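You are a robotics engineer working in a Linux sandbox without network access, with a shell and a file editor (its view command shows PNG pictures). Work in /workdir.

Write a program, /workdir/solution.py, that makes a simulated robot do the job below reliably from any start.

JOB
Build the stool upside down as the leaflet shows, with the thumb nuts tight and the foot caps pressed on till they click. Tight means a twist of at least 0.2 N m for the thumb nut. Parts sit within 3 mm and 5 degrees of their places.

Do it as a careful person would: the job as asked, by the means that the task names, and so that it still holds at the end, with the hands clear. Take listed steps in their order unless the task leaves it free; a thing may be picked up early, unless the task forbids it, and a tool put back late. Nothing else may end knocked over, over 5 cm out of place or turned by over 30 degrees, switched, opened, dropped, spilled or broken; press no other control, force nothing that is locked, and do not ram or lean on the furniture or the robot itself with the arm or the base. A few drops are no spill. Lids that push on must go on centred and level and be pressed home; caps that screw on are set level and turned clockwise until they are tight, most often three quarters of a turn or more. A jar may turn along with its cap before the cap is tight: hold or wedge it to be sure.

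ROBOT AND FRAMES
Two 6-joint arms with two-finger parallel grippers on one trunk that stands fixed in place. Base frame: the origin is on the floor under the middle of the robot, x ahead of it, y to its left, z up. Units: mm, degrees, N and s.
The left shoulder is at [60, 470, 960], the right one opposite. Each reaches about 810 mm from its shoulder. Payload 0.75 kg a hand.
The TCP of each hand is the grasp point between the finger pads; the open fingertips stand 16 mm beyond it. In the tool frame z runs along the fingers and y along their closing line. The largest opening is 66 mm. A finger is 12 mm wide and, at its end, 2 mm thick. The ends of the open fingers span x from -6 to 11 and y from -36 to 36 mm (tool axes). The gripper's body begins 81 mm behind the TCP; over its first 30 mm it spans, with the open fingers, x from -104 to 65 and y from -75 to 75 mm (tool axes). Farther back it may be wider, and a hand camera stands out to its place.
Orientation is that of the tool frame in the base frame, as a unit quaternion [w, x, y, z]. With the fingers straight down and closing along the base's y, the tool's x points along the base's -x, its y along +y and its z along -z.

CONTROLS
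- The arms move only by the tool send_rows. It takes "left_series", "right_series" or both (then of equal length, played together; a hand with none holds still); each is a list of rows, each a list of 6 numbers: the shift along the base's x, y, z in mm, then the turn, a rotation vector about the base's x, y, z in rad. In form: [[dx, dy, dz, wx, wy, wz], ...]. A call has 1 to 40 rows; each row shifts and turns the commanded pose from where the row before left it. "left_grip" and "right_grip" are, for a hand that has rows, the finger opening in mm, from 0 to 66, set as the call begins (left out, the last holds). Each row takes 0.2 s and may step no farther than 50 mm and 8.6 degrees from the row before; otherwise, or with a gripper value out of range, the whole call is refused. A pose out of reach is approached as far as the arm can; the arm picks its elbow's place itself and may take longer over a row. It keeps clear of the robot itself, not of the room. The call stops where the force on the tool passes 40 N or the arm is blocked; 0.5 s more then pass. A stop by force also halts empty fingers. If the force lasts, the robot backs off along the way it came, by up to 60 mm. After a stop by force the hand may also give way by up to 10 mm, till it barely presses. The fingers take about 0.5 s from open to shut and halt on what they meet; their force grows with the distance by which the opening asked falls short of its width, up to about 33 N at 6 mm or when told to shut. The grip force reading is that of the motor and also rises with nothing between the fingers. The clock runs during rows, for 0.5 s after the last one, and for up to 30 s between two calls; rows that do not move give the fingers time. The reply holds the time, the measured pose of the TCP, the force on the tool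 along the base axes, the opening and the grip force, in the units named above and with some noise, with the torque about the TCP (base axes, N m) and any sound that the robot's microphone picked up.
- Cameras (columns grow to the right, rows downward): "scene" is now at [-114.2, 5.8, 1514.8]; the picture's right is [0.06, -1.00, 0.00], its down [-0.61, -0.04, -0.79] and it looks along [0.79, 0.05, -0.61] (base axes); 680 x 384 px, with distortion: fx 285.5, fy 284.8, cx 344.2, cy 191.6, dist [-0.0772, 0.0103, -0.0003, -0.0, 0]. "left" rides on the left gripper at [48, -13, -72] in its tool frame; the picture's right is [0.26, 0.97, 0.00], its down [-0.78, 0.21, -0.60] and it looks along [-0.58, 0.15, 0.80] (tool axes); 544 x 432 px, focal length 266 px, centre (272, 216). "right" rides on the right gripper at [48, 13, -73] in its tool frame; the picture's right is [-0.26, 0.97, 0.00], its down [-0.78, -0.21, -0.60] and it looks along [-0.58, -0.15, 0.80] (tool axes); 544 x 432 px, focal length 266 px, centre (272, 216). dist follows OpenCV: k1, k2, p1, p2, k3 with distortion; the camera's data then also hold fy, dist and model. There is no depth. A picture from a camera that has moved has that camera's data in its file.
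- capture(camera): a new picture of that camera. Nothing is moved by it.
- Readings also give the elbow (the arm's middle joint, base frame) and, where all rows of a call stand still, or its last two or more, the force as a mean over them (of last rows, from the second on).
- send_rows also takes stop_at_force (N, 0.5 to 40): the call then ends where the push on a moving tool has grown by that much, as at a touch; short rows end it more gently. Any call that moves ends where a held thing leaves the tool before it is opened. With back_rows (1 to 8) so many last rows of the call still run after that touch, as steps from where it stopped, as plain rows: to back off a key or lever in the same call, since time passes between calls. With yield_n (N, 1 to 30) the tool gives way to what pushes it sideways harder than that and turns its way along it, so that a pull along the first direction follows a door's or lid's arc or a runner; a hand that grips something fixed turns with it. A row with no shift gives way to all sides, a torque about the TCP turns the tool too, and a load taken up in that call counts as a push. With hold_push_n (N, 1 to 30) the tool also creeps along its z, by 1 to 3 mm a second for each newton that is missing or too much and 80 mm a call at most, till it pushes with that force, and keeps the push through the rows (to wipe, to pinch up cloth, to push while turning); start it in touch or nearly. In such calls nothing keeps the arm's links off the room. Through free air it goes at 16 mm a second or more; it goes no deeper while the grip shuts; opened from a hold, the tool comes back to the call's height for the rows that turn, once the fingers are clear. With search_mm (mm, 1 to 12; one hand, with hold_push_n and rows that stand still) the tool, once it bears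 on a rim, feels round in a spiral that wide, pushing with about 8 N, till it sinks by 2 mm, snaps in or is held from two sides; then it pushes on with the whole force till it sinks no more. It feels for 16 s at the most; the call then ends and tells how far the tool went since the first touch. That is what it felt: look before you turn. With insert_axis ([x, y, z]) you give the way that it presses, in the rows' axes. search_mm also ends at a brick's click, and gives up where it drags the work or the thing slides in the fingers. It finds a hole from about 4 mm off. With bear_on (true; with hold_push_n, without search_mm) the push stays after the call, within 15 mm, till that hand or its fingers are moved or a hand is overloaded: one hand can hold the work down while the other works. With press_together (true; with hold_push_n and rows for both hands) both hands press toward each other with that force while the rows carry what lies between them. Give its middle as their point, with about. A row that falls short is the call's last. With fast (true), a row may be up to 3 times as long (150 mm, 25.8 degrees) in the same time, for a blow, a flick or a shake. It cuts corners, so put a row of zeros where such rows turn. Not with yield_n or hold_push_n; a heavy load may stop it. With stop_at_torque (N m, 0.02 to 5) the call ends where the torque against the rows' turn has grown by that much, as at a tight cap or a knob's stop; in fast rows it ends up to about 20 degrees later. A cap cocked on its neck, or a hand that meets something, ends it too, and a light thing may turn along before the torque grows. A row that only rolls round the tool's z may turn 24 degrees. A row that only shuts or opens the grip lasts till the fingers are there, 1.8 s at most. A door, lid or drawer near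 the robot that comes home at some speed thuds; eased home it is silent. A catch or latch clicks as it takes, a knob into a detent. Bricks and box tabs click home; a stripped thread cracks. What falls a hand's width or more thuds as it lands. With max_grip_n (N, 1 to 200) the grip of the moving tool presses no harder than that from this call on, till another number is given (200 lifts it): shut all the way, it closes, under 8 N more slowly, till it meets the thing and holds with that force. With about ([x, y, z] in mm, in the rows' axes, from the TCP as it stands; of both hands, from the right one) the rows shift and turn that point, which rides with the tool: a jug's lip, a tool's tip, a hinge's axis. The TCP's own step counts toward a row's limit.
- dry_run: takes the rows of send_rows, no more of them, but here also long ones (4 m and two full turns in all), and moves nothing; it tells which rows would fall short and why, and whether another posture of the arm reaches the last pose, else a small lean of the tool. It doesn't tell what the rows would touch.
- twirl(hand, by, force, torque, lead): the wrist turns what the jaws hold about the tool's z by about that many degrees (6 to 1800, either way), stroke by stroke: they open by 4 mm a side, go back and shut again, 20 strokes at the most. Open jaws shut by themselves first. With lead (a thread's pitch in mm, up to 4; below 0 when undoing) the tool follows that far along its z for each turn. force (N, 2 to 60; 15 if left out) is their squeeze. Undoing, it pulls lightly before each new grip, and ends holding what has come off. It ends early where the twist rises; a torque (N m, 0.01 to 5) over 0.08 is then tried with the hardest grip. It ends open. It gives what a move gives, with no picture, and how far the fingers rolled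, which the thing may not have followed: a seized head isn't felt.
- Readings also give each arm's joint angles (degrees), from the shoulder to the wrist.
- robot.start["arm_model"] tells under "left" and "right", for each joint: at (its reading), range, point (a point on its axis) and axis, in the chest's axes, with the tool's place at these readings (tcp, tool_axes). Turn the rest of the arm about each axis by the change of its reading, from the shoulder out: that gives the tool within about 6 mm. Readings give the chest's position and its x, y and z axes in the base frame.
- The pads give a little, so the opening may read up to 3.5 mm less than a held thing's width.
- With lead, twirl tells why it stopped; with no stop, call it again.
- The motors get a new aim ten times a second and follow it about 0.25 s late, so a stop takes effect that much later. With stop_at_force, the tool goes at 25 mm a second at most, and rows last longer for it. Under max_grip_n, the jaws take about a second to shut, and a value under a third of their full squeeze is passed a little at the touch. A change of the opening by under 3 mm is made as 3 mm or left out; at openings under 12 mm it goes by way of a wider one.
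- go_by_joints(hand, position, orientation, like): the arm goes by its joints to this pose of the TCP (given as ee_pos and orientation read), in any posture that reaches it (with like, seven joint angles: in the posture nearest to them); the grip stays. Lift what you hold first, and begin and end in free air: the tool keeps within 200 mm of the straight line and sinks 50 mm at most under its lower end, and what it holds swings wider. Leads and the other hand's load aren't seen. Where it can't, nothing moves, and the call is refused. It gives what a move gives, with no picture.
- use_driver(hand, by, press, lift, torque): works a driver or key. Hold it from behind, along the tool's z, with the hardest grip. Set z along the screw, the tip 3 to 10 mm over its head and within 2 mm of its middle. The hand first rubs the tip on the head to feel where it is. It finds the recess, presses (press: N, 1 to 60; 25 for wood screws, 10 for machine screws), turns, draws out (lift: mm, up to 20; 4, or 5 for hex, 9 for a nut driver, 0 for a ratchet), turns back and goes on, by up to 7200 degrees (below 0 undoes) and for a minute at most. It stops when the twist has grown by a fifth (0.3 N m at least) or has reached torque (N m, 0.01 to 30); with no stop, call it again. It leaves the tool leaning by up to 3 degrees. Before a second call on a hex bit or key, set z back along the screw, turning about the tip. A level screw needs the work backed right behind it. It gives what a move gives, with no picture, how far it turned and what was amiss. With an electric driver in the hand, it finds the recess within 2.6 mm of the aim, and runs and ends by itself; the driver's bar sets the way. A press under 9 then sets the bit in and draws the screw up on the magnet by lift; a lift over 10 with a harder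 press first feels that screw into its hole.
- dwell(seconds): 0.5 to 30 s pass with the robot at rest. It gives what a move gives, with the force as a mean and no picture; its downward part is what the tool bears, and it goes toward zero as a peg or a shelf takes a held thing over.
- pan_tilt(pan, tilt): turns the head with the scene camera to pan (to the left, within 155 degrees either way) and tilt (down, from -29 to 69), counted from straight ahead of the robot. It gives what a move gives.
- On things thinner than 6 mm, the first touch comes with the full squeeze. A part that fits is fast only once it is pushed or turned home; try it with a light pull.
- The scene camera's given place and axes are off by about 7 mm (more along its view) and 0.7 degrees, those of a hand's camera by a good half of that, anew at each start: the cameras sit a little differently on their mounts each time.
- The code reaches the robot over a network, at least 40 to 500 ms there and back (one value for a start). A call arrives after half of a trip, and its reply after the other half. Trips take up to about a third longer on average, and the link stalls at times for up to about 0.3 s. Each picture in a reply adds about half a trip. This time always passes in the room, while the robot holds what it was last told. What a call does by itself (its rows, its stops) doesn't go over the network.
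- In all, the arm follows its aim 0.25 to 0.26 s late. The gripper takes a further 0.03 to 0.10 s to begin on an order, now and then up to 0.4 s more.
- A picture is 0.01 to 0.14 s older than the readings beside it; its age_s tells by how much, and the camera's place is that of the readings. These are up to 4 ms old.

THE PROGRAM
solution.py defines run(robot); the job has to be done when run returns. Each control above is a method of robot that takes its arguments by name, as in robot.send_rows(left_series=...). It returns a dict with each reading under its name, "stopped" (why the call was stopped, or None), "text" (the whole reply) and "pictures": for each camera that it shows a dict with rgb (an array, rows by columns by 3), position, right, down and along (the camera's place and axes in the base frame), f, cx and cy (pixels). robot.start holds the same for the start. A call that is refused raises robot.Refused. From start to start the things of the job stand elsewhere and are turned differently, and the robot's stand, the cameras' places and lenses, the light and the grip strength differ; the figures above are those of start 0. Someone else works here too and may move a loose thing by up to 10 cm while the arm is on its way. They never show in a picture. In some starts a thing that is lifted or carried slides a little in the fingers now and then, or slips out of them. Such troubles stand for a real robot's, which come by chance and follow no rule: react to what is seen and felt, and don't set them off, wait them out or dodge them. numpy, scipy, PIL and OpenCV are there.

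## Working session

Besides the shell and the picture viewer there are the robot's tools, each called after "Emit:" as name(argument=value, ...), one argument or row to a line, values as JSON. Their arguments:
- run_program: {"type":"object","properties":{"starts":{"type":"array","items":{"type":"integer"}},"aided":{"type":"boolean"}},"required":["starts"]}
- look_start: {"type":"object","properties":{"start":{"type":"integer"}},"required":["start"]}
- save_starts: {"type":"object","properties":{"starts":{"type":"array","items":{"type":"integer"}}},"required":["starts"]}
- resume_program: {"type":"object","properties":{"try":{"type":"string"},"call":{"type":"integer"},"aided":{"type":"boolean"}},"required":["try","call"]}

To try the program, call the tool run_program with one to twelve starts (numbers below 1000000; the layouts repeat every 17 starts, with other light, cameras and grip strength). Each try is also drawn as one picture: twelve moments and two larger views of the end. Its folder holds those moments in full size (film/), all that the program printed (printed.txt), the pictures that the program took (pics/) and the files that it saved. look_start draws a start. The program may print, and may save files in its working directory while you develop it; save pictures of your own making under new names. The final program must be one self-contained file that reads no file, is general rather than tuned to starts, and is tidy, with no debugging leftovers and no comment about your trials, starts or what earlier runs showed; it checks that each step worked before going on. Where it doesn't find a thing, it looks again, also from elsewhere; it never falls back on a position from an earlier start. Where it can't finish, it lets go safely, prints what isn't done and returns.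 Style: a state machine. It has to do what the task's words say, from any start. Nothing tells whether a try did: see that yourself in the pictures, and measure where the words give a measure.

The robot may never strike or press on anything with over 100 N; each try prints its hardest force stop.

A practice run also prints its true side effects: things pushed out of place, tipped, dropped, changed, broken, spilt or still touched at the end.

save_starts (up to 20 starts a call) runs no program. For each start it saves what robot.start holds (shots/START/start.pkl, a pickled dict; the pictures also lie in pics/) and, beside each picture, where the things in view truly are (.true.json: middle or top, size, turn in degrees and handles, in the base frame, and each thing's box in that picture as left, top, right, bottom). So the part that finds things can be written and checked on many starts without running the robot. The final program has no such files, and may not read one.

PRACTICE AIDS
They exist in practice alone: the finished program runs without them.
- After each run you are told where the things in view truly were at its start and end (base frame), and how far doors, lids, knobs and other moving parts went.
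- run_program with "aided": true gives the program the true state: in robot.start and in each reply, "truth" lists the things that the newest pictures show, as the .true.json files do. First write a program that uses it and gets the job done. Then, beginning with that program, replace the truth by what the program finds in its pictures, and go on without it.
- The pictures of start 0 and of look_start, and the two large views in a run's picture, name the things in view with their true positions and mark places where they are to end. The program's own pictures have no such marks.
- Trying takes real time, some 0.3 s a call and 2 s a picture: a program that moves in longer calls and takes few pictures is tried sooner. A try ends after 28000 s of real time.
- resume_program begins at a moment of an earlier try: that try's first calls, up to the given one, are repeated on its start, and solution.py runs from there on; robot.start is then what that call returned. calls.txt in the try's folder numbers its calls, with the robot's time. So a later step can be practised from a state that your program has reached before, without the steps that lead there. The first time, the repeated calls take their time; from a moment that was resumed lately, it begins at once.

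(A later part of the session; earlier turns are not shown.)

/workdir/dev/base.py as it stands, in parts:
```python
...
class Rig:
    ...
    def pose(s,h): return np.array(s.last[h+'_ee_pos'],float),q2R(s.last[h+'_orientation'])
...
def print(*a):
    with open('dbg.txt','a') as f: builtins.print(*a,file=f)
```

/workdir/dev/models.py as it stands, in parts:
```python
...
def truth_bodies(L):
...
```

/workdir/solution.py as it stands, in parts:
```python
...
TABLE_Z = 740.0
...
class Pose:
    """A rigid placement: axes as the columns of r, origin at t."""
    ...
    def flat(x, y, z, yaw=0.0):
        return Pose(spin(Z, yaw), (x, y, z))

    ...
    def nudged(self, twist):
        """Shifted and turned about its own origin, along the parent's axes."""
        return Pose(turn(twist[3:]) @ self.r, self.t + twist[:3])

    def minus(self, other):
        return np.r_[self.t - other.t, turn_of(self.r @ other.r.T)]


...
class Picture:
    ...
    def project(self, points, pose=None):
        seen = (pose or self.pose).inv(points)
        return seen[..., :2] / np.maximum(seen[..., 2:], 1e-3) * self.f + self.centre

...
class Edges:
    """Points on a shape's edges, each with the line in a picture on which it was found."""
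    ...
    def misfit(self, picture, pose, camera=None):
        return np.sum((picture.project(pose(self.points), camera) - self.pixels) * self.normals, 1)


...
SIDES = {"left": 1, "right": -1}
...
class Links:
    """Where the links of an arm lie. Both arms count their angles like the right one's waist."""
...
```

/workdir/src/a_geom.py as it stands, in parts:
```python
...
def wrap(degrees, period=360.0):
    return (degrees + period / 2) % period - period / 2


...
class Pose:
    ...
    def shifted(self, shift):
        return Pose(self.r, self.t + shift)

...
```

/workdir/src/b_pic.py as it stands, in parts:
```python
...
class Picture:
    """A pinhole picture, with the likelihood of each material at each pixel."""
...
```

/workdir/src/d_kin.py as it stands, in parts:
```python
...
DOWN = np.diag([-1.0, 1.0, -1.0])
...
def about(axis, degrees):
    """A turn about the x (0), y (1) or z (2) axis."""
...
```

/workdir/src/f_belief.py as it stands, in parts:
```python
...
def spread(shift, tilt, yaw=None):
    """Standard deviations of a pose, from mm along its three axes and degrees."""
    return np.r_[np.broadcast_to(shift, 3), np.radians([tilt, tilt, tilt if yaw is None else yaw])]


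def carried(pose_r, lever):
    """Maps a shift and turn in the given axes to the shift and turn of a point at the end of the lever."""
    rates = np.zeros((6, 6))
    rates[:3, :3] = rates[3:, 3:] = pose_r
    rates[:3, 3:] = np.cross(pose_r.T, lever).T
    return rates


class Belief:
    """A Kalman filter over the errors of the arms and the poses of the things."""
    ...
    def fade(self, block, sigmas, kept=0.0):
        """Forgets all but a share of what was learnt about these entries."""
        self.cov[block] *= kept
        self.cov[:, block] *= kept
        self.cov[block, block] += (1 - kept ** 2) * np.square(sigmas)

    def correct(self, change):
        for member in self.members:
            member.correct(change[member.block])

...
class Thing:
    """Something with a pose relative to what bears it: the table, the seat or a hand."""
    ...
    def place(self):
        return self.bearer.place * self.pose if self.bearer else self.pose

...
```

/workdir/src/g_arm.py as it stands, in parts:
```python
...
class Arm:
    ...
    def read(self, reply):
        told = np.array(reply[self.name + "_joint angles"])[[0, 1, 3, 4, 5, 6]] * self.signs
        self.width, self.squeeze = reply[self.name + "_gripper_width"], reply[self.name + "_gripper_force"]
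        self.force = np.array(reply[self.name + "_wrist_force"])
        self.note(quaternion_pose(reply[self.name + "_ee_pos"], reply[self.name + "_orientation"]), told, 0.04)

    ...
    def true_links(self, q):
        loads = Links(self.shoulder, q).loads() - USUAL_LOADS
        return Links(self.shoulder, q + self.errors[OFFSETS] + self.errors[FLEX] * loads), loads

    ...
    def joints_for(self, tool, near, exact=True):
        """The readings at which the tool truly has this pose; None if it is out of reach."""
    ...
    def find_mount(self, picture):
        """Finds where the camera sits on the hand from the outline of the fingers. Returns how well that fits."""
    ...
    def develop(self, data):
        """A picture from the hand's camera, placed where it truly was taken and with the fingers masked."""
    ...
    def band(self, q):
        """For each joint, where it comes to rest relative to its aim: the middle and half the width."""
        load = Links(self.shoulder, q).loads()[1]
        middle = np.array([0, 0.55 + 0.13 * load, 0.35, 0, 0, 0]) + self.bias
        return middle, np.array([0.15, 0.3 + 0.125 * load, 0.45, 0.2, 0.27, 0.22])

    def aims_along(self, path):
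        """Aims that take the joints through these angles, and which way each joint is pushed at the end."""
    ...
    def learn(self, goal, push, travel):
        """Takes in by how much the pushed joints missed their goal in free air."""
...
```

View /workdir/start0/pics/000_scene.png

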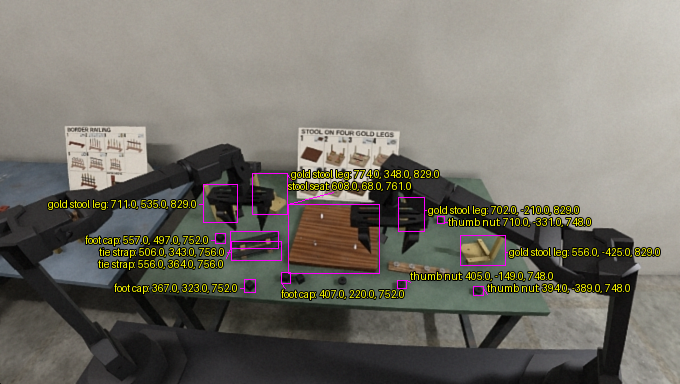

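```bash
cd /workdir && cat dev/models.py dev/e4.py dev/topview.py; ls v shots/3 shots/3/pics; cat shots/3/pics/000_scene.true.json | head -c 3000
```

```text
D0=dict(seat_half=150,seat_h=22,seat_r=12,seat_bev=1.5,stud_x=71,stud_y=71,stud_r=3,stud_top=42,stud_ch=0.7,pin_a=126,pin_b=50,pin_r=2,pin_top=32,pin_cone=3,pin_tip=0.8,
        tube=16,rail=88,rail_h=16,post=178,plate=82,plate_t=3,plate_cut=14,hole=55,hole_r=3.5,pinh=76,pinh_r=2.5,
        st_l=85,st_w=12,st_t=5,st_hole=71,st_hr=4.5,cap_w=11,cap_h=24,cap_b=1.0,nut_r=13,nut_h=17,nut_boss=7,nut_bh=7,nut_b=1.,nut_hr=3.5,w_r=10,w_t=2,w_hr=3.5,f=266.1)
def seat_model(d):
    h,r,b,H=d['seat_half'],d['seat_r'],d['seat_bev'],d['seat_h']
    m=[Solid([(rounded_square(h-b,r-b),0),(rounded_square(h,r),b),(rounded_square(h,r),H-b),(rounded_square(h-b,r-b),H)],'wood')]
    for sx,sy in itertools.product((1,-1),(1,-1)):
        m.append(turned([(d['stud_r'],H),(d['stud_r'],d['stud_top']-d['stud_ch']),(d['stud_r']-d['stud_ch'],d['stud_top'])],'steel',(sx*d['stud_x'],sy*d['stud_y']),16))
        for a,bb in((d['pin_a'],d['pin_b']),(d['pin_b'],d['pin_a'])):
            m.append(turned([(d['pin_r'],H),(d['pin_r'],d['pin_top']-d['pin_cone']),(d['pin_tip'],d['pin_top'])],'steel',(sx*a,sy*bb),12))
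    return m
def leg_model(d):
    t=d['tube']/2;L=d['rail'];P=d['plate'];c=d['plate_cut']
    return [prism(oblong(-t,t,-t,t),0,d['post'],'gold'),prism(oblong(t,L,-t,t),0,d['rail_h'],'gold'),prism(oblong(-t,t,t,L),0,d['rail_h'],'gold'),
        prism(np.array([[t,t],[P,t],[P,P-c],[P-c,P],[t,P]]),0,d['plate_t'],'gold',False),
        Hole((d['hole'],d['hole'],d['plate_t']),d['hole_r'],'gold'),Hole((d['pinh'],0,d['rail_h']),d['pinh_r'],'gold'),Hole((0,d['pinh'],d['rail_h']),d['pinh_r'],'gold')]
def strap_model(d): return [prism(oblong(-d['st_l'],d['st_l'],-d['st_w'],d['st_w']),0,d['st_t'],'black',False)]+[Hole((s*d['st_hole'],0,d['st_t']),d['st_hr'],'black') for s in(1,-1)]
def cap_model(d):
    w,b=d['cap_w'],d['cap_b']; return [Solid([(oblong(-w,w,-w,w),0),(oblong(-w,w,-w,w),d['cap_h']-b),(oblong(b-w,w-b,b-w,w-b),d['cap_h'])],'black')]
def nut_model(d): return [turned([(d['nut_r'],d['nut_bh']),(d['nut_r'],d['nut_h']-d['nut_b']),(d['nut_r']-d['nut_b'],d['nut_h'])],'black'),turned([(d['nut_boss'],0),(d['nut_boss'],d['nut_bh'])],'black'),Hole((0,0,d['nut_h']),d['nut_hr'],'black')]
def washer_model(d): return [turned([(d['w_r'],0),(d['w_r'],d['w_t'])],'steel'),Hole((0,0,d['w_t']),d['w_hr'],'steel')]
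MK=dict(seat=seat_model,leg=leg_model,strap=strap_model,cap=cap_model,nut=nut_model,washer=washer_model)
def truth_bodies(L):
    th={}
    for _,r in L:
        for t in r.get('truth',[]) or []: th[(t['name'],tuple(t['centre']))]=t
    B=[]
    for t in th.values():
        k={'stool seat':'seat','gold stool leg':'leg','tie strap':'strap','foot cap':'cap','thumb nut':'nut','washer':'washer'}.get(t['name'])
        if k:
            P=Pose.flat(t['centre'][0],t['centre'][1],t['foot_top_z'][0],t['yaw'])
            if k=='leg': P=P*Pose(None,(-40,-40,0))
            B.append([k,P])
    return B
def run(robot):
    g=Rig(robot)
    r=robot.dry_run(left_series=[[0,0,0,0,0,0.]]); dbg(r.keys(),r['text'])
    r=robot.dry_run(left_series=[[900,0,0,0,0,0.]]); dbg(r['text'])
    for h,s in (('right',-1),('left',1)): g.move(h,Pose(DOWN,[330,330*s,1050]))
    for h,s in SIDES.items():
        r=g.gbj(h,Pose(DOWN,[330,330*s,1045])); dbg(extra(r))
        r=g.gbj(h,Pose(about(2,-20*s)@DOWN,[340,130*s,990])); dbg(extra(r))
        for w in (66,40,26,16,0,66):
            g.moveq(h,g.aim[h],still=3,grip=w,tag='grip'); g.cap(h)
        for P in (Pose(DOWN,[340,300*s,1000]),Pose(about(1,-15)@DOWN,[520,90*s,990]),Pose(about(1,-60)@DOWN,[650,330*s,1000])):
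            g.move(h,P); q=g.aim[h].copy()
            for d in (1,-1,1,-1):
                g.moveq(h,q+d*np.array([1.5,-2.2,2,2,2,2]),still=1,tag='band')
            g.moveq(h,q,still=1,tag='mid')
        g.move(h,Pose(DOWN,[380,330*s,1000]))
        q=g.aim[h].copy()
        for a in (60,120,60,0,-60,-120,-60,0):
            r=g.rec('roll',robot.send_rows(**{h+'_series':g.rows(h,[g.aim[h]+(q+[0,0,0,0,0,a]-g.aim[h])*(i+1)/3 for i in range(3)])}),h)
        if h=='left':
          for by in (45,180):
            r=g.rec('twirl',robot.twirl(hand=h,by=by),h); dbg(extra(r),r[h+'_gripper_width'])
          r=robot.dry_run(left_series=[[900,0,0,0,0,0.]]); dbg(r['text'])
          g.moveq(h,g.aim[h],still=2,grip=66)
          g.gbj(h,Pose(DOWN,[330,330*s,1045]))
    g.save()
import pickle,glob,numpy as np,cv2,re
def proj(p,X):
    d=X-p['position']; R=np.array([p['right'],p['down'],p['along']]); c=d@R.T
    x=c[...,0]/c[...,2];y=c[...,1]/c[...,2]
    if 'dist' in p:
        k1,k2,p1,p2,k3=p['dist'];r2=x*x+y*y;s=1+k1*r2+k2*r2*r2+k3*r2**3
        x,y=x*s+2*p1*x*y+p2*(r2+2*x*x),y*s+p1*(r2+2*y*y)+2*p2*x*y
    return np.stack([p['f']*x+p['cx'],p.get('fy',p['f'])*y+p['cy']],-1)
if __name__=='__main__':
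  tiles={}
  for d in glob.glob('runs/00[45]_start*'):
    s=int(d.split('start')[1]); L=pickle.load(open(d+'/log.pkl','rb')); p=L[-1][1]['pictures']['scene']
    k=3.0
    xs=np.arange(1000,80,-k);ys=np.arange(750,-750,-k);X,Y=np.meshgrid(xs,ys,indexing='ij')
    uv=proj(p,np.stack([X,Y,0*X+740],-1)).astype('f')
    im=cv2.remap(p['rgb'],uv[...,0],uv[...,1],cv2.INTER_LINEAR)
    P=lambda x,y:(int((750-y)/k),int((1000-x)/k))
    for sg in(1,-1): cv2.circle(im,P(60,470*sg),int(590/k),(255,255,0),1)
    for x in(200,300): cv2.line(im,P(x,750),P(x,-750),(0,255,255),1)
    cv2.putText(im,str(s),(5,20),0,.7,(255,0,0),2); tiles[s]=im
  ims=[tiles[s] for s in sorted(tiles)]; ims.append(ims[0]*0)
  for j in range(2):
    cv2.imwrite(f'v/top{j}.png',np.vstack([np.hstack(ims[j*9+i*3:j*9+i*3+3]) for i in range(3)])[...,::-1])
shots/3:
pics
start.pkl

shots/3/pics:
000_left.json
000_left.png
000_left.true.json
000_right.json
000_right.png
000_right.true.json
000_scene.json
000_scene.png
000_scene.true.json

v:
a.png
b.png
c.png
leaf.png
scenes0.png
scenes1.png
scenes2.png
top0.png
top1.png
{"time_s": 0.0, "things": [{"name": "stool seat", "centre": [430.0, 37.0, 761.0], "size": [300.0, 300.0, 42.0], "yaw": -87.0, "tilt": 0, "foot_top_z": [740.0, 782.0], "box": [322, 200, 433, 297]}, {"name": "tie strap", "centre": [382.0, 334.0, 756.0], "size": [170.0, 24.0, 5.0], "yaw": -89.0, "tilt": 0, "foot_top_z": [754.0, 759.0], "box": [254, 228, 310, 245]}, {"name": "tie strap", "centre": [436.0, 335.0, 756.0], "size": [170.0, 24.0, 5.0], "yaw": -89.0, "tilt": 0, "foot_top_z": [754.0, 759.0], "box": [262, 216, 314, 231]}, {"name": "gold stool leg", "centre": [522.0, 309.0, 829.0], "size": [96.0, 96.0, 178.0], "yaw": 175.0, "tilt": 0, "foot_top_z": [740.0, 918.0], "box": [286, 157, 323, 219]},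 {"name": "washer", "centre": [390.0, -175.0, 759.0], "size": [20.0, 20.0, 2.0], "yaw": -90.0, "tilt": 0, "foot_top_z": [758.0, 760.0], "box": [449, 261, 456, 268]}, {"name": "gold stool leg", "centre": [681.0, 507.0, 829.0], "size": [96.0, 96.0, 178.0], "yaw": -47.0, "tilt": 0, "foot_top_z": [740.0, 918.0], "box": [251, 143, 285, 182]}, {"name": "washer", "centre": [390.0, -225.0, 759.0], "size": [20.0, 20.0, 2.0], "yaw": -90.0, "tilt": 0, "foot_top_z": [758.0, 760.0], "box": [467, 265, 475, 271]}, {"name": "gold stool leg", "centre": [641.0, -288.0, 829.0], "size": [96.0, 96.0, 178.0], "yaw": -15.0, "tilt": 0, "foot_top_z": [740.0, 918.0], "box": [467, 181, 517, 226]}, {"name": "washer", "centre": [390.0, -275.0, 759.0], "size": [20.0, 20.0, 2.0], "yaw": -90.0, "tilt": 0, "foot_top_z": [758.0, 760.0], "box": [485, 268, 493, 274]}, {"name": "gold stool leg", "centre": [490.0, -311.0, 829.0], "size": [96.0, 96.0, 178.0], "yaw": 36.0, "tilt": 0, "foot_top_z": [740.0, 918.0], "box": [479, 227, 534, 266]}, {"name": "washer", "centre": [390.0, -325.0, 759.0], "size": [20.0, 20.0, 2.0], "yaw": -90.0, "tilt": 0, "foot_top_z": [758.0, 760.0], "box": [504, 270, 511, 277]}, {"name": "thumb nut", "centre": [440.0, -426.0, 748.0], "size": [26.0, 26.0, 17.0], "yaw": 72.0, "tilt": 0, "foot_top_z": [740.0, 757.0], "box": [534, 261, 545, 271]}, {"name": "foot cap", "centre": [349.0, 544.0, 752.0], "size": [22.0, 22.0, 24.0], "yaw": -31.0, "tilt": 0, "foot_top_z": [740.0, 764.0], "box": [211, 228, 222, 240]}, {"name": "thumb nut", "centre": [451.0, -176.0, 748.0], "size": [26.0, 26.0, 17.0], "yaw": -174.0, "tilt": 0, "foot_top_z": [740.0, 757.0], "box": [447, 244, 457, 253]}, {"name": "foot cap", "centre": [460.0, 475.0, 752.0], "size": [22.0, 22.0, 24.0], "yaw": 128.0, "tilt": 0, "foot_top_z":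 [740.0, 764.0], "box": [247, 206, 256, 217]}, {"name": "thumb nut", "centre": [354.0, -388.0, 748.0], "size": [26.0, 26.0, 17.0], "yaw": 109.0, "tilt": 0, "foot_top_z": [740.0, 757.0], "box": [525, 285, 538, 296]}]}
```

View /workdir/v/top0.png

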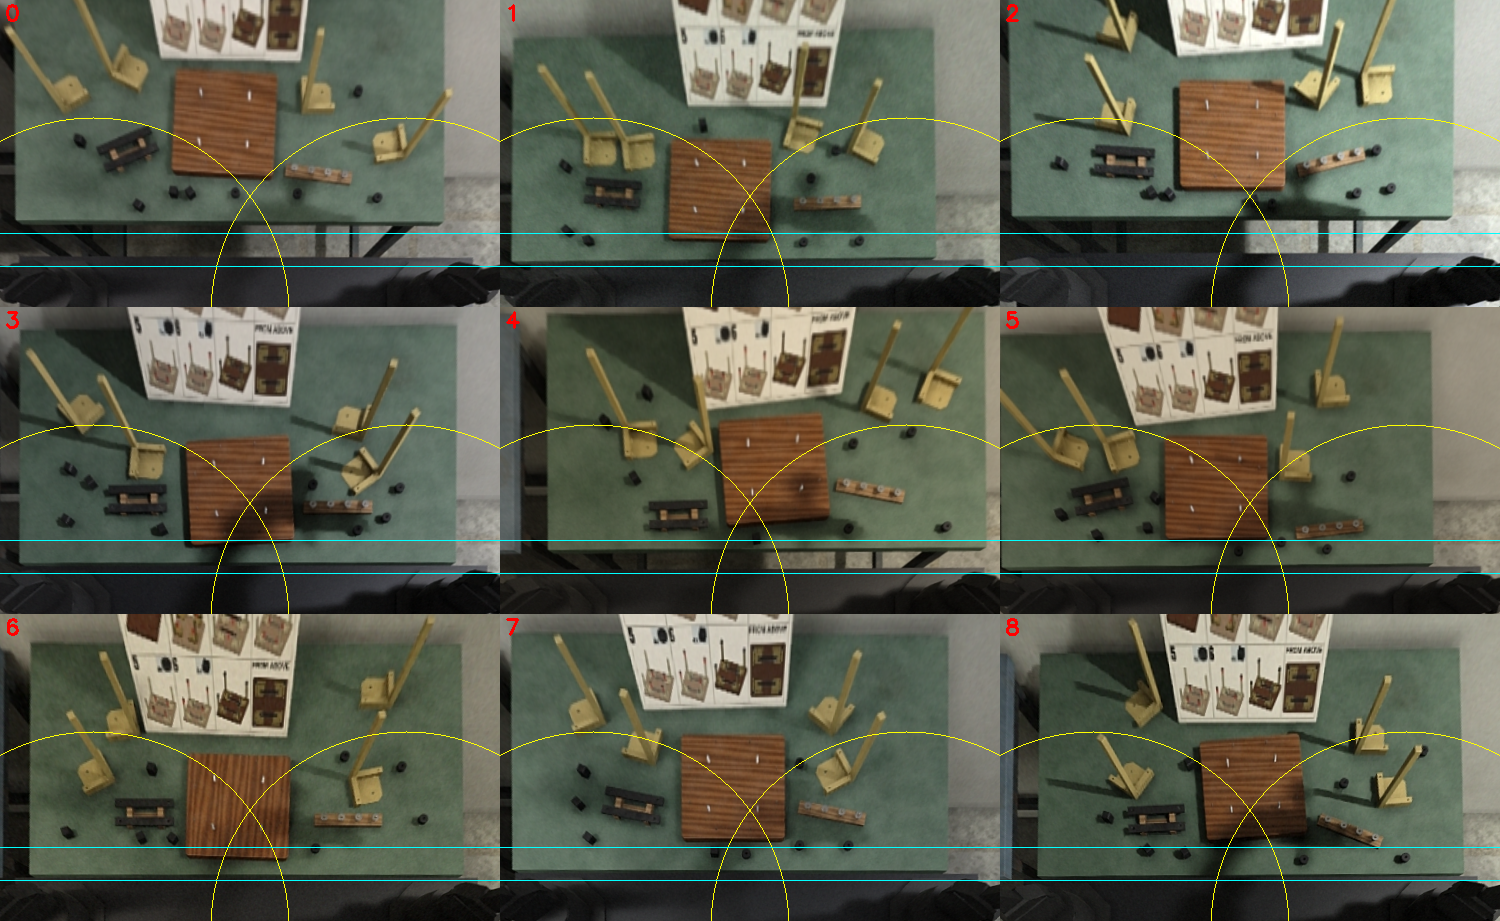

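View /workdir/v/top1.png

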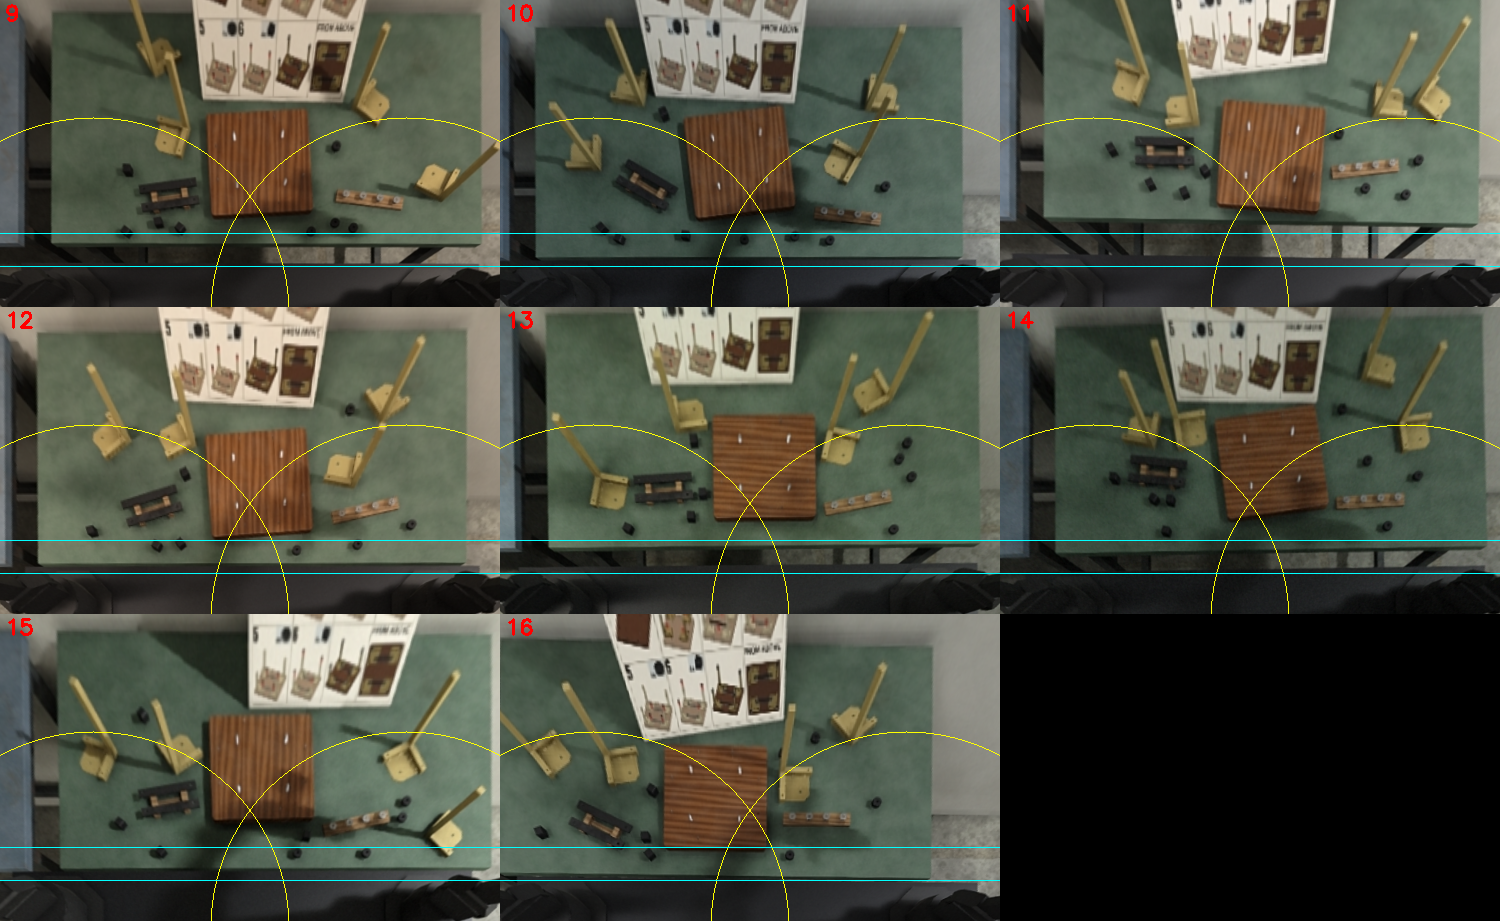

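View /workdir/v/leaf.png

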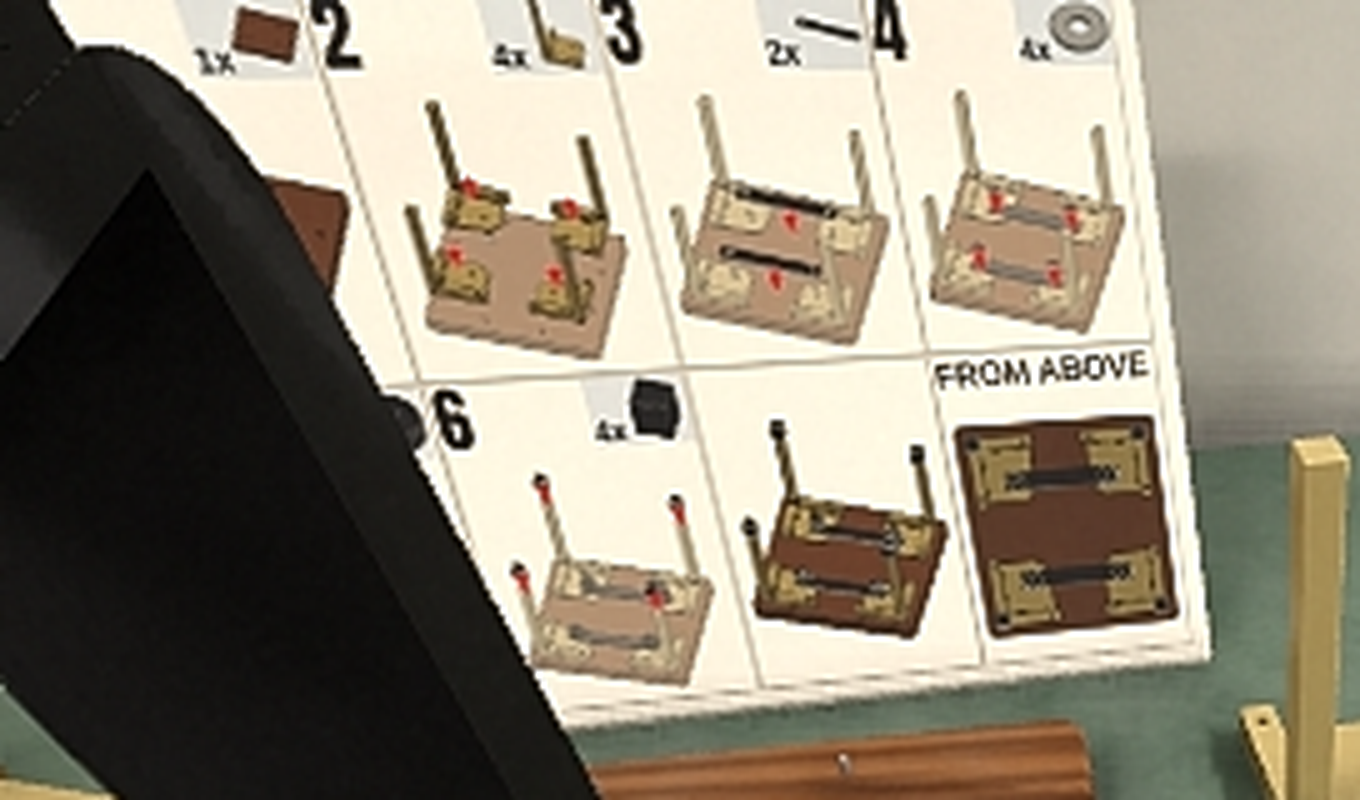

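```bash
cd /workdir && cat > src/h_cell.py <<'EOF'


# ---------------------------------------------------------------- moving and looking

FINE_JOINTS = [[3, 4, 5], [1, 3, 4, 5], [0, 1, 3, 4, 5], [0, 1, 2, 3, 4, 5]]


class Cell:
    """The robot and what it knows of the things on the table."""

    def __init__(self, robot):
        self.robot = robot
        self.belief = Belief()
        self.table = Thing("table", Pose(None, (0, 0, TABLE_Z)))
        self.belief.add(self.table, spread((0, 0, 3), 0))
        self.arms = {name: Arm(name, robot.start, self.belief) for name in SIDES}
        self.things = []
        self.heard = ""

    def take_in(self, reply):
        for arm in self.arms.values():
            arm.read(reply)
        self.heard += reply["text"]
        return reply

    def aim_anew(self, arm, q=None):
        """Sets the arm's command outright, by default so that it rests where it is."""
        q = arm.q if q is None else q
        arm.aim = q - arm.band(q)[0]
        tool = Links(arm.shoulder, arm.aim).tool
        x, y, z, w = Rotation.from_matrix(tool.r).as_quat().tolist()
        self.take_in(self.robot.go_by_joints(hand=arm.name, position=tool.t.tolist(), orientation=[w, x, y, z],
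                                             like=np.insert(arm.aim * arm.signs, 2, 0).tolist()))

    def send(self, arm, aims, grip=None, **options):
        """Leads the command through these aims. Returns why that was stopped, if it was."""
        rows = arm.rows(aims)
        if grip is not None:
            options[arm.name + "_grip"] = float(np.clip(grip, 0, 66))
        for first in range(0, len(rows), 40):
            reply = self.take_in(self.robot.send_rows(**{arm.name + "_series": rows[first:first + 40]}, **options))
            if reply["stopped"]:
                return reply["stopped"]
        return None

    def follow(self, arm, path, grip=None, free=True):
        """Takes the joints through these angles, one set for each row."""
        travel = np.abs(path[-1] - arm.q).max()
        aims, push = arm.aims_along(path)
        stopped = self.send(arm, aims + aims[-1:], grip)
        if stopped:
            self.aim_anew(arm)
        elif free:
            arm.learn(path[-1], push, travel)
        dbg("  follow", arm.name[0], len(path), "miss", arm.q - path[-1], "push", push, "F", arm.force, stopped or "")  #DBG
        return stopped

    def line(self, arm, goal, step=20.0, grip=None, free=True):
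        """Moves the tool straight to this pose, easing in at the end."""
        start, q, path = arm.place, arm.q, []
        twist = goal.minus(start)
        count = int(1.5 * max(np.linalg.norm(twist[:3]) / step, np.linalg.norm(twist[3:]) * 250 / step)) + 1
        for share in np.sin(np.arange(1, count + 1) / count * np.pi / 2):
            q = arm.joints_for(start.nudged(twist * share), q)
            if q is None:
                return "out of reach"
            path.append(q)
        return self.follow(arm, path, grip, free)

    def settle(self, arm, frame, goal, tolerance, tries=6):
        """Brings a frame on the tool to its goal, by the finest joints that will do. Returns the miss, in tolerances."""
        for attempt in range(tries + 1):
            now = arm.place * frame
            miss = goal.minus(now) / tolerance
            dbg("  settle", attempt, goal.minus(now) * [1, 1, 1, 57.3, 57.3, 57.3])  #DBG
            if abs(miss).max() < 1 or attempt == tries:
                return abs(miss).max()
            rates = arm.true_links(arm.q)[0].rates(now.t) / tolerance[:, None]
            for joints in FINE_JOINTS:
                change = np.zeros(6)
                change[joints] = np.linalg.solve(rates[:, joints].T @ rates[:, joints] + 0.3 * np.eye(len(joints)), rates[:, joints].T @ miss)
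                if abs(miss - rates @ change).max() < 0.7:
                    break
            self.follow(arm, [arm.q + change])

    def grip(self, arm, width, **options):
        self.send(arm, [arm.q - arm.band(arm.q)[0]] * 3, width, **options)

    def look(self, arm, things=None, hints=None):
        """Takes a picture with the hand's camera and fits things to it. Returns the picture and their support."""
        picture = arm.develop(self.robot.capture(camera=arm.name)["pictures"][arm.name])
        near = [t for t in self.things if np.linalg.norm(t.place.t - picture.pose.t) < 450]
        before = [arm.place] + [t.pose for t in near]  #DBG
        support = self.belief.fit(picture, arm.camera, near if things is None else things, near, hints)
        dbg("  look", arm.name[0], arm.place.minus(before[0]) * [1, 1, 1, 57.3, 57.3, 57.3], " ".join("%s %.2f" % (t.kind, s) for t, s in support.items()))  #DBG
        dbg_look(self, picture, near, support)  #DBG
        return picture, support
EOF
cat > dev/harness.py <<'EOF'

# ---- development harness (not part of the final program)
import pickle, builtins, time, sys, types, os
np.set_printoptions(precision=2,suppress=True,linewidth=220)
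class _S: calls=0; pics=0; now=0.; truth=[]; looks=0
def dbg(*a):
    with open('dbg.txt','a') as f: builtins.print('%4d %6.1f'%(_S.calls,_S.now),*a,file=f)
def extra(r): return [l for l in r['text'].split('\n') if l and not l.startswith(('left_','right_','time','chest','head'))]
def dbg_look(cell,p,near,support):
    os.makedirs('looks',exist_ok=True)
    k=2; im=cv2.resize(np.clip(255*(p.rgb/255)**.75,0,255).astype('uint8'),None,fx=k,fy=k,interpolation=cv2.INTER_CUBIC)
    for t in near:
        e=Edges(p,t.shape,t.place,2,[(s.shape,s.place) for s in near if s is not t],step=5.0)
        if not len(e.points): continue
        for u,m in zip(p.project(t.place(e.points)),e.misfit(p,t.place)):
            x,y=((u+.5)*k).astype(int); im[max(y,0):y+1,max(x,0):x+1]=(0,255,255) if abs(m)<.8 else (255,0,255)
    cv2.putText(im,str(_S.calls),(5,25),0,.8,(255,255,0),2)
    cv2.imwrite('looks/%04d.jpg'%_S.calls,im[...,::-1],[cv2.IMWRITE_JPEG_QUALITY,93])
class Tap:
    def __init__(s,robot): s._r=robot; s.start=robot.start; s.Refused=robot.Refused
    def __getattr__(s,name):
        if name.startswith('_'): raise AttributeError(name)
        f=getattr(s._r,name)
        def call(**kw):
            r=f(**kw); _S.calls+=1; _S.now=r.get('time',_S.now)
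            if r.get('truth'): _S.truth=r['truth']
            with open('calls.pkl','ab') as fh: pickle.dump((_S.calls,name,kw,{k:v for k,v in r.items() if k!='pictures'}),fh)
            if name not in('capture','dry_run') and extra(r): dbg('    >>',name,extra(r))
            return r
        return call
class _P(pickle.Pickler):
    def persistent_id(s,o):
        if isinstance(o,Tap): return ('robot',)
        if isinstance(o,type) and globals().get(o.__name__) is o and not o.__module__.startswith(('scipy','numpy')): return ('g',o.__name__)
        if isinstance(o,enum.Enum): return ('e',type(o).__name__,o.name)
        if isinstance(o,list):
            for k,v in SHAPES.items():
                if o is v: return ('s',k)
def save_state(obj,tag=''):
    os.makedirs('states',exist_ok=True)
    with open('states/%d.pkl'%_S.calls,'wb') as f: _P(f).dump((_S.calls,_S.now,obj))
    dbg('=== saved',_S.calls,tag)
def load_state(path,robot):
    class U(pickle.Unpickler):
        def persistent_load(s,i): return robot if i[0]=='robot' else globals()[i[1]] if i[0]=='g' else SHAPES[i[1]] if i[0]=='s' else globals()[i[1]][i[2]]
    _S.calls,_S.now,obj=U(open(path,'rb')).load(); return obj
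KINDS={'stool seat':'seat','gold stool leg':'leg','tie strap':'strap','foot cap':'cap','thumb nut':'nut','washer':'washer'}
def truth_pose(t):
    P=Pose.flat(t['centre'][0],t['centre'][1],t['foot_top_z'][0],t['yaw'])
    return P*Pose(None,(-40,-40,0)) if KINDS.get(t['name'])=='leg' else P
EOF
cat > dev/build.py <<'EOF'
"""python3 dev/build.py final | dev [script.py] : writes solution.py"""
import sys,glob,re
src=''.join(open(f).read() for f in sorted(glob.glob('/workdir/src/[a-z]_*.py')))
if sys.argv[1]=='final':
    src=''.join(l for l in src.splitlines(True) if not l.rstrip().endswith('#DBG'))
else:
    src+=open('/workdir/dev/harness.py').read()
    for f in sys.argv[2:]: src+='\n'+(open(f).read() if f.endswith('.py') else f)
open('/workdir/solution.py','w').write(src); compile(src,'solution.py','exec'); print(len(src.splitlines()),'lines')
EOF
python3 - <<'EOF'
exec(open('/workdir/dev/lib.py').read())
for s in (3,):
    L=pickle.load(open(f'/workdir/runs/004_start{s}/log.pkl','rb'))
    for k,P in truth_bodies(L): print(k,P.t,round(P.yaw))
EOF
head -20 runs/007_start3/calls.txt | cut -c1-200; ls runs/007_start3
```

```text
seat [430.  37. 740.] -87
strap [382. 334. 754.] -89
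strap [436. 335. 754.] -89
leg [565.33 345.36 740.  ] 175
washer [ 390. -175.  758.] -90
leg [624.47 508.97 740.  ] -47
washer [ 390. -225.  758.] -90
leg [ 592.01 -316.28  740.  ] -15
washer [ 390. -275.  758.] -90
leg [ 481.15 -366.87  740.  ] 36
washer [ 390. -325.  758.] -90
nut [ 440. -426.  740.] 72
cap [349. 544. 740.] -31
nut [ 451. -176.  740.] -174
cap [460. 475. 740.] 128
nut [ 354. -388.  740.] 109
1 0.1 s dry_run
2 0.2 s dry_run
3 2.9 s send_rows
4 4.1 s send_rows
5 5.0 s go_by_joints
6 6.3 s go_by_joints
7 7.8 s send_rows
8 7.9 s capture
9 9.6 s send_rows
10 9.7 s capture
11 11.2 s send_rows
12 11.3 s capture
13 13.0 s send_rows
14 13.2 s capture
15 14.9 s send_rows
16 15.0 s capture
17 16.9 s send_rows
18 17.0 s capture
19 18.7 s send_rows
20 19.8 s send_rows
calls.txt
dbg.txt
film
film.png
log.pkl
pics
printed.txt
solution.py
```

```bash
cd /workdir && python3 - <<'EOF'
import re
s=open('src/f_belief.py').read()
s=s.replace('''    def correct(self, change):
        for member in self.members:''','''    def loosen(self, thing, sigmas, pivot=None, kept=1.0):
        """Allows for the thing having shifted and turned about a point, both in the frame of what bears it."""
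        lever = carried(np.eye(3), np.zeros(3) if pivot is None else thing.pose.t - pivot)
        self.fade(thing.block, 0, kept)
        self.cov[np.ix_(thing.block, thing.block)] += lever @ np.diag(np.square(sigmas)) @ lever.T

    def hand_over(self, thing, bearer, pose, sigmas, pivot=None):
        thing.bearer, thing.pose = bearer, pose
        self.loosen(thing, sigmas, pivot, 0.0)

    def correct(self, change):
        for member in self.members:''')
open('src/f_belief.py','w').write(s)
EOF
cat > dev/mktruth.py <<'EOF'
exec(open('/workdir/dev/lib.py').read())
T={}
for s in range(17):
    th={}
    def add(t):
        key=(t['name'],round(t['centre'][0]/1),round(t['centre'][1]/1))
        if not any(k[0]==key[0] and abs(k[1]-key[1])<4 and abs(k[2]-key[2])<4 for k in th): th[key]=t
    for f in glob.glob(f'shots/{s}/pics/*.true.json')+glob.glob(f'runs/00[3-7]_start{s}/pics/*.true.json'):
        for t in json.load(open(f))['things']: add(t)
    for f in glob.glob(f'runs/00[3-7]_start{s}/log.pkl'):
        for _,r in pickle.load(open(f,'rb')):
            for t in r.get('truth') or []: add(t)
    T[s]=list(th.values())
    from collections import Counter
    print(s,dict(Counter(t['name'][-6:] for t in T[s])))
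pickle.dump(T,open('dev/truth.pkl','wb'))
EOF
python3 dev/mktruth.py
```

```text
0 {'l seat': 1, ' strap': 2, 'ol leg': 4, 'washer': 3, 'mb nut': 3, 'ot cap': 3}
1 {'l seat': 1, ' strap': 2, 'ol leg': 4, 'washer': 4, 'mb nut': 4, 'ot cap': 3}
2 {'l seat': 1, ' strap': 2, 'ol leg': 4, 'washer': 4, 'mb nut': 3, 'ot cap': 2}
3 {'l seat': 1, ' strap': 2, 'ol leg': 4, 'washer': 4, 'mb nut': 3, 'ot cap': 2}
4 {'l seat': 1, ' strap': 2, 'ol leg': 4, 'washer': 4, 'mb nut': 3, 'ot cap': 2}
5 {'l seat': 1, ' strap': 2, 'ol leg': 4, 'washer': 4, 'mb nut': 3, 'ot cap': 2}
6 {'l seat': 1, ' strap': 2, 'ol leg': 4, 'washer': 4, 'mb nut': 3, 'ot cap': 2}
7 {'l seat': 1, ' strap': 2, 'ol leg': 4, 'washer': 4, 'mb nut': 3, 'ot cap': 2}
8 {'l seat': 1, ' strap': 2, 'ol leg': 4, 'washer': 4, 'mb nut': 3, 'ot cap': 2}
9 {'l seat': 1, ' strap': 2, 'ol leg': 4, 'washer': 4, 'mb nut': 3, 'ot cap': 2}
10 {'l seat': 1, ' strap': 2, 'ol leg': 4, 'washer': 4, 'mb nut': 3, 'ot cap': 2}
11 {'l seat': 1, ' strap': 2, 'ol leg': 4, 'washer': 2, 'mb nut': 4, 'ot cap': 3}
12 {'l seat': 1, ' strap': 2, 'ol leg': 4, 'washer': 4, 'mb nut': 3, 'ot cap': 2}
13 {'l seat': 1, ' strap': 2, 'ol leg': 4, 'washer': 4, 'mb nut': 3, 'ot cap': 2}
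14 {'l seat': 1, ' strap': 2, 'ol leg': 4, 'washer': 4, 'mb nut': 3, 'ot cap': 2}
15 {'l seat': 1, ' strap': 2, 'ol leg': 4, 'washer': 4, 'mb nut': 3, 'ot cap': 2}
16 {'l seat': 1, ' strap': 2, 'ol leg': 4, 'washer': 4, 'mb nut': 3, 'ot cap': 2}
```

```bash
cd /workdir && cat > dev/xlib.py <<'EOF'
def setup(robot,layout):
    c=Cell(robot)
    for a in c.arms.values(): dbg('mount',a.find_mount(Picture(robot.start['pictures'][a.name])),a.camera.pose.minus(a.given_mount))
    for t in pickle.load(open('/workdir/dev/truth.pkl','rb'))[layout]:
        k=KINDS[t['name']]; P=truth_pose(t)
        if k=='seat': P=Pose.flat(*P.t,wrap(P.yaw,90))
        th=Thing(k,c.table.place.inv*P,c.table); c.belief.add(th,spread((3,3,.2),.1,2)); c.things.append(th)
        if k=='nut': th.least_support=.15
        if k=='seat': c.seat=th
    for a in c.arms.values(): c.aim_anew(a,a.q+[0,-2,0,0,2,0])
    return c
def swing(c,a,P,step=6.,grip=None):
    q=a.joints_for(P,a.q); n=int(1.5*max(abs(q-a.q)*[1.5,1.5,1,.8,.8,.6])/step)+1
    return c.follow(a,[a.q+(q-a.q)*s for s in np.sin(np.arange(1,n+1)/n*np.pi/2)],grip)
def nearest(c,kind,xy): return min((t for t in c.things if t.kind==kind),key=lambda t:np.linalg.norm(t.place.t[:2]-xy))
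GRIPF=Pose(None,GRIP)
def D(t): return t*[1,1,1,57.3,57.3,57.3]
def showtruth(c,tag=''):
    r=c.robot.capture(camera='scene')
    for t in r.get('truth') or []:
        k=KINDS.get(t['name'])
        if k and (t['foot_top_z'][0]>758.5 or t.get('tilt') or k=='seat'): dbg('TRUTH',tag,k,t['centre'],t['yaw'],t.get('tilt'),t['foot_top_z'])
def pick(c,a,th,grasp,width,standoff=50):
    """grasp: pose of the grip frame in the thing's frame"""
    tool=lambda up=0:(th.place*grasp*GRIPF.inv).shifted(Z*up)
    swing(c,a,tool(standoff+60),grip=width); c.look(a)
    c.line(a,tool(standoff)); c.look(a)
    c.settle(a,GRIPF,tool(standoff)*GRIPF,spread((1,1,3),1))
    c.line(a,tool(),10); c.look(a)
    c.settle(a,GRIPF,tool()*GRIPF,spread((.6,.6,.6),.6))
    c.look(a); before=a.place
    c.grip(a,0); dbg('gripped',a.width,a.squeeze,D(a.place.minus(before)))
    c.belief.hand_over(th,a,a.place.inv*th.place,spread((1,1,1),1),GRIP); a.held=th
    c.look(a); dbg('in hand',D(th.pose.minus(GRIPF*grasp.inv)))
def recheck(c,a,s=1.):
    th=a.held; p0=th.pose; c.belief.loosen(th,np.r_[.4,.1,.4,np.radians([.3,1,.3])]*s,GRIP); c.look(a); dbg('slid',D(th.pose.minus(p0)),'w',a.width)
def sink(c,a,depth,joints=(1,3,4,5),rows=2,frame=GRIPF):
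    now=a.place*frame; tol=spread((.3,.3,.3),.6)
    rates=a.true_links(a.q)[0].rates(now.t)/tol[:,None]; ch=np.zeros(6); joints=list(joints)
    ch[joints]=np.linalg.lstsq(rates[:,joints],np.r_[0,0,-depth,0,0,0]/tol,rcond=None)[0]
    c.follow(a,[a.q+ch*(k+1)/rows for k in range(rows)],free=False)
    dbg('sink',depth,'went',D((a.place*frame).minus(now)),'F',a.force)
EOF
cat > dev/x1.py <<'EOF'
def run(robot):
    robot=Tap(robot); c=setup(robot,3); L,R=c.arms['left'],c.arms['right']
    swing(c,L,Pose(DOWN,[300,500,1060]))
    for P in (Pose(DOWN,[330,-60,1000]),Pose(about(2,50)@DOWN,[300,-100,960]),Pose(about(2,-30)@DOWN,[330,-250,1020])):
        swing(c,R,P); c.look(R)
    save_state(c)
    leg=nearest(c,'leg',(481,-367)); grasp=Pose(DOWN,(0,0,130))
    pick(c,R,leg,grasp,45,60)
    c.line(R,R.place.shifted(Z*20),8); recheck(c,R)
    c.line(R,R.place.shifted(Z*50),12); recheck(c,R)
    hole=Pose(None,PLATE_HOLE); goal=lambda up:c.seat.place*Pose(None,(-70,-70,22+up))
    F=lambda:leg.pose*hole
    c.line(R,goal(45)*F().inv,15); recheck(c,R)
    c.line(R,goal(24)*F().inv,8); recheck(c,R)
    c.settle(R,F(),goal(22),spread((.3,.3,.6),.3)); recheck(c,R,.3)
    c.settle(R,F(),goal(22),spread((.25,.25,.6),.25)); recheck(c,R,.3)
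    save_state(c); showtruth(c)
    for d in (4,4,4,4,4,4): sink(c,R,d,frame=F()); recheck(c,R,.5); dbg('at',D((R.place*F()).minus(goal(0))))
    save_state(c); showtruth(c)
    c.grip(R,40); showtruth(c)
    c.line(R,R.place.shifted(Z*80),10); showtruth(c)
    c.belief.hand_over(leg,c.seat,Pose(None,(-125,-125,22)),spread((2,2,2),1)); R.held=None; c.look(R); dbg(D(leg.pose.minus(Pose(None,(-125,-125,22)))))
    save_state(c)
EOF
python3 dev/build.py dev dev/xlib.py dev/x1.py
```

```text
990 lines
```

Emit:
run_program(
  starts=[3],
  aided=true,
)

```text
start 3: the program ran to its end; ended at 73 s after 63 calls; force stops 0; side effects: st leg3 is still touched; picture: runs/008_start3/film.png
truly, at the start (base frame, mm): stool seat middle [430.0, 37.0, 761.0], turned -87.0 degrees; tie strap middle [382.0, 334.0, 756.0], turned -89.0 degrees; tie strap middle [436.0, 335.0, 756.0], turned -89.0 degrees; gold stool leg middle [522.0, 309.0, 829.0], turned 175.0 degrees; washer middle [390.0, -175.0, 759.0], turned -90.0 degrees; gold stool leg middle [681.0, 507.0, 829.0], turned -47.0 degrees; washer middle [390.0, -225.0, 759.0], turned -90.0 degrees; gold stool leg middle [641.0, -288.0, 829.0], turned -15.0 degrees; washer middle [390.0, -275.0, 759.0], turned -90.0 degrees; gold stool leg middle [490.0, -311.0, 829.0], turned 36.0 degrees; washer middle [390.0, -325.0, 759.0], turned -90.0 degrees; thumb nut middle [440.0, -426.0, 748.0], turned 72.0 degrees; foot cap middle [349.0, 544.0, 752.0], turned -31.0 degrees; thumb nut middle [451.0, -176.0, 748.0], turned -174.0 degrees; foot cap middle [460.0, 475.0, 752.0], turned 128.0 degrees; thumb nut middle [354.0, -388.0, 748.0], turned 109.0 degrees
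truly, at the end (base frame, mm): stool seat middle [430.0, 37.0, 761.0], turned -87.0 degrees; tie strap middle [382.0, 334.0, 756.0], turned -89.0 degrees; tie strap middle [436.0, 335.0, 756.0], turned -89.0 degrees; gold stool leg middle [522.0, 309.0, 829.0], turned 175.0 degrees; washer middle [390.0, -175.0, 759.0], turned -90.0 degrees; gold stool leg middle [681.0, 507.0, 829.0], turned -47.0 degrees; washer middle [390.0, -225.0, 759.0], turned -90.0 degrees; gold stool leg middle [641.0, -288.0, 829.0], turned -15.0 degrees; washer middle [390.0, -275.0, 759.0], turned -90.0 degrees; gold stool leg middle [264.0, -34.0, 844.0], turned -5.0 degrees; washer middle [390.0, -325.0, 759.0], turned -90.0 degrees; thumb nut middle [440.0, -426.0, 748.0], turned 72.0 degrees; foot cap middle [349.0, 544.0, 752.0], turned -31.0 degrees; thumb nut middle [451.0, -176.0, 748.0], turned -174.0 degrees; foot cap middle [460.0, 475.0, 752.0], turned 128.0 degrees; thumb nut middle [354.0, -388.0, 748.0], turned 109.0 degrees
```

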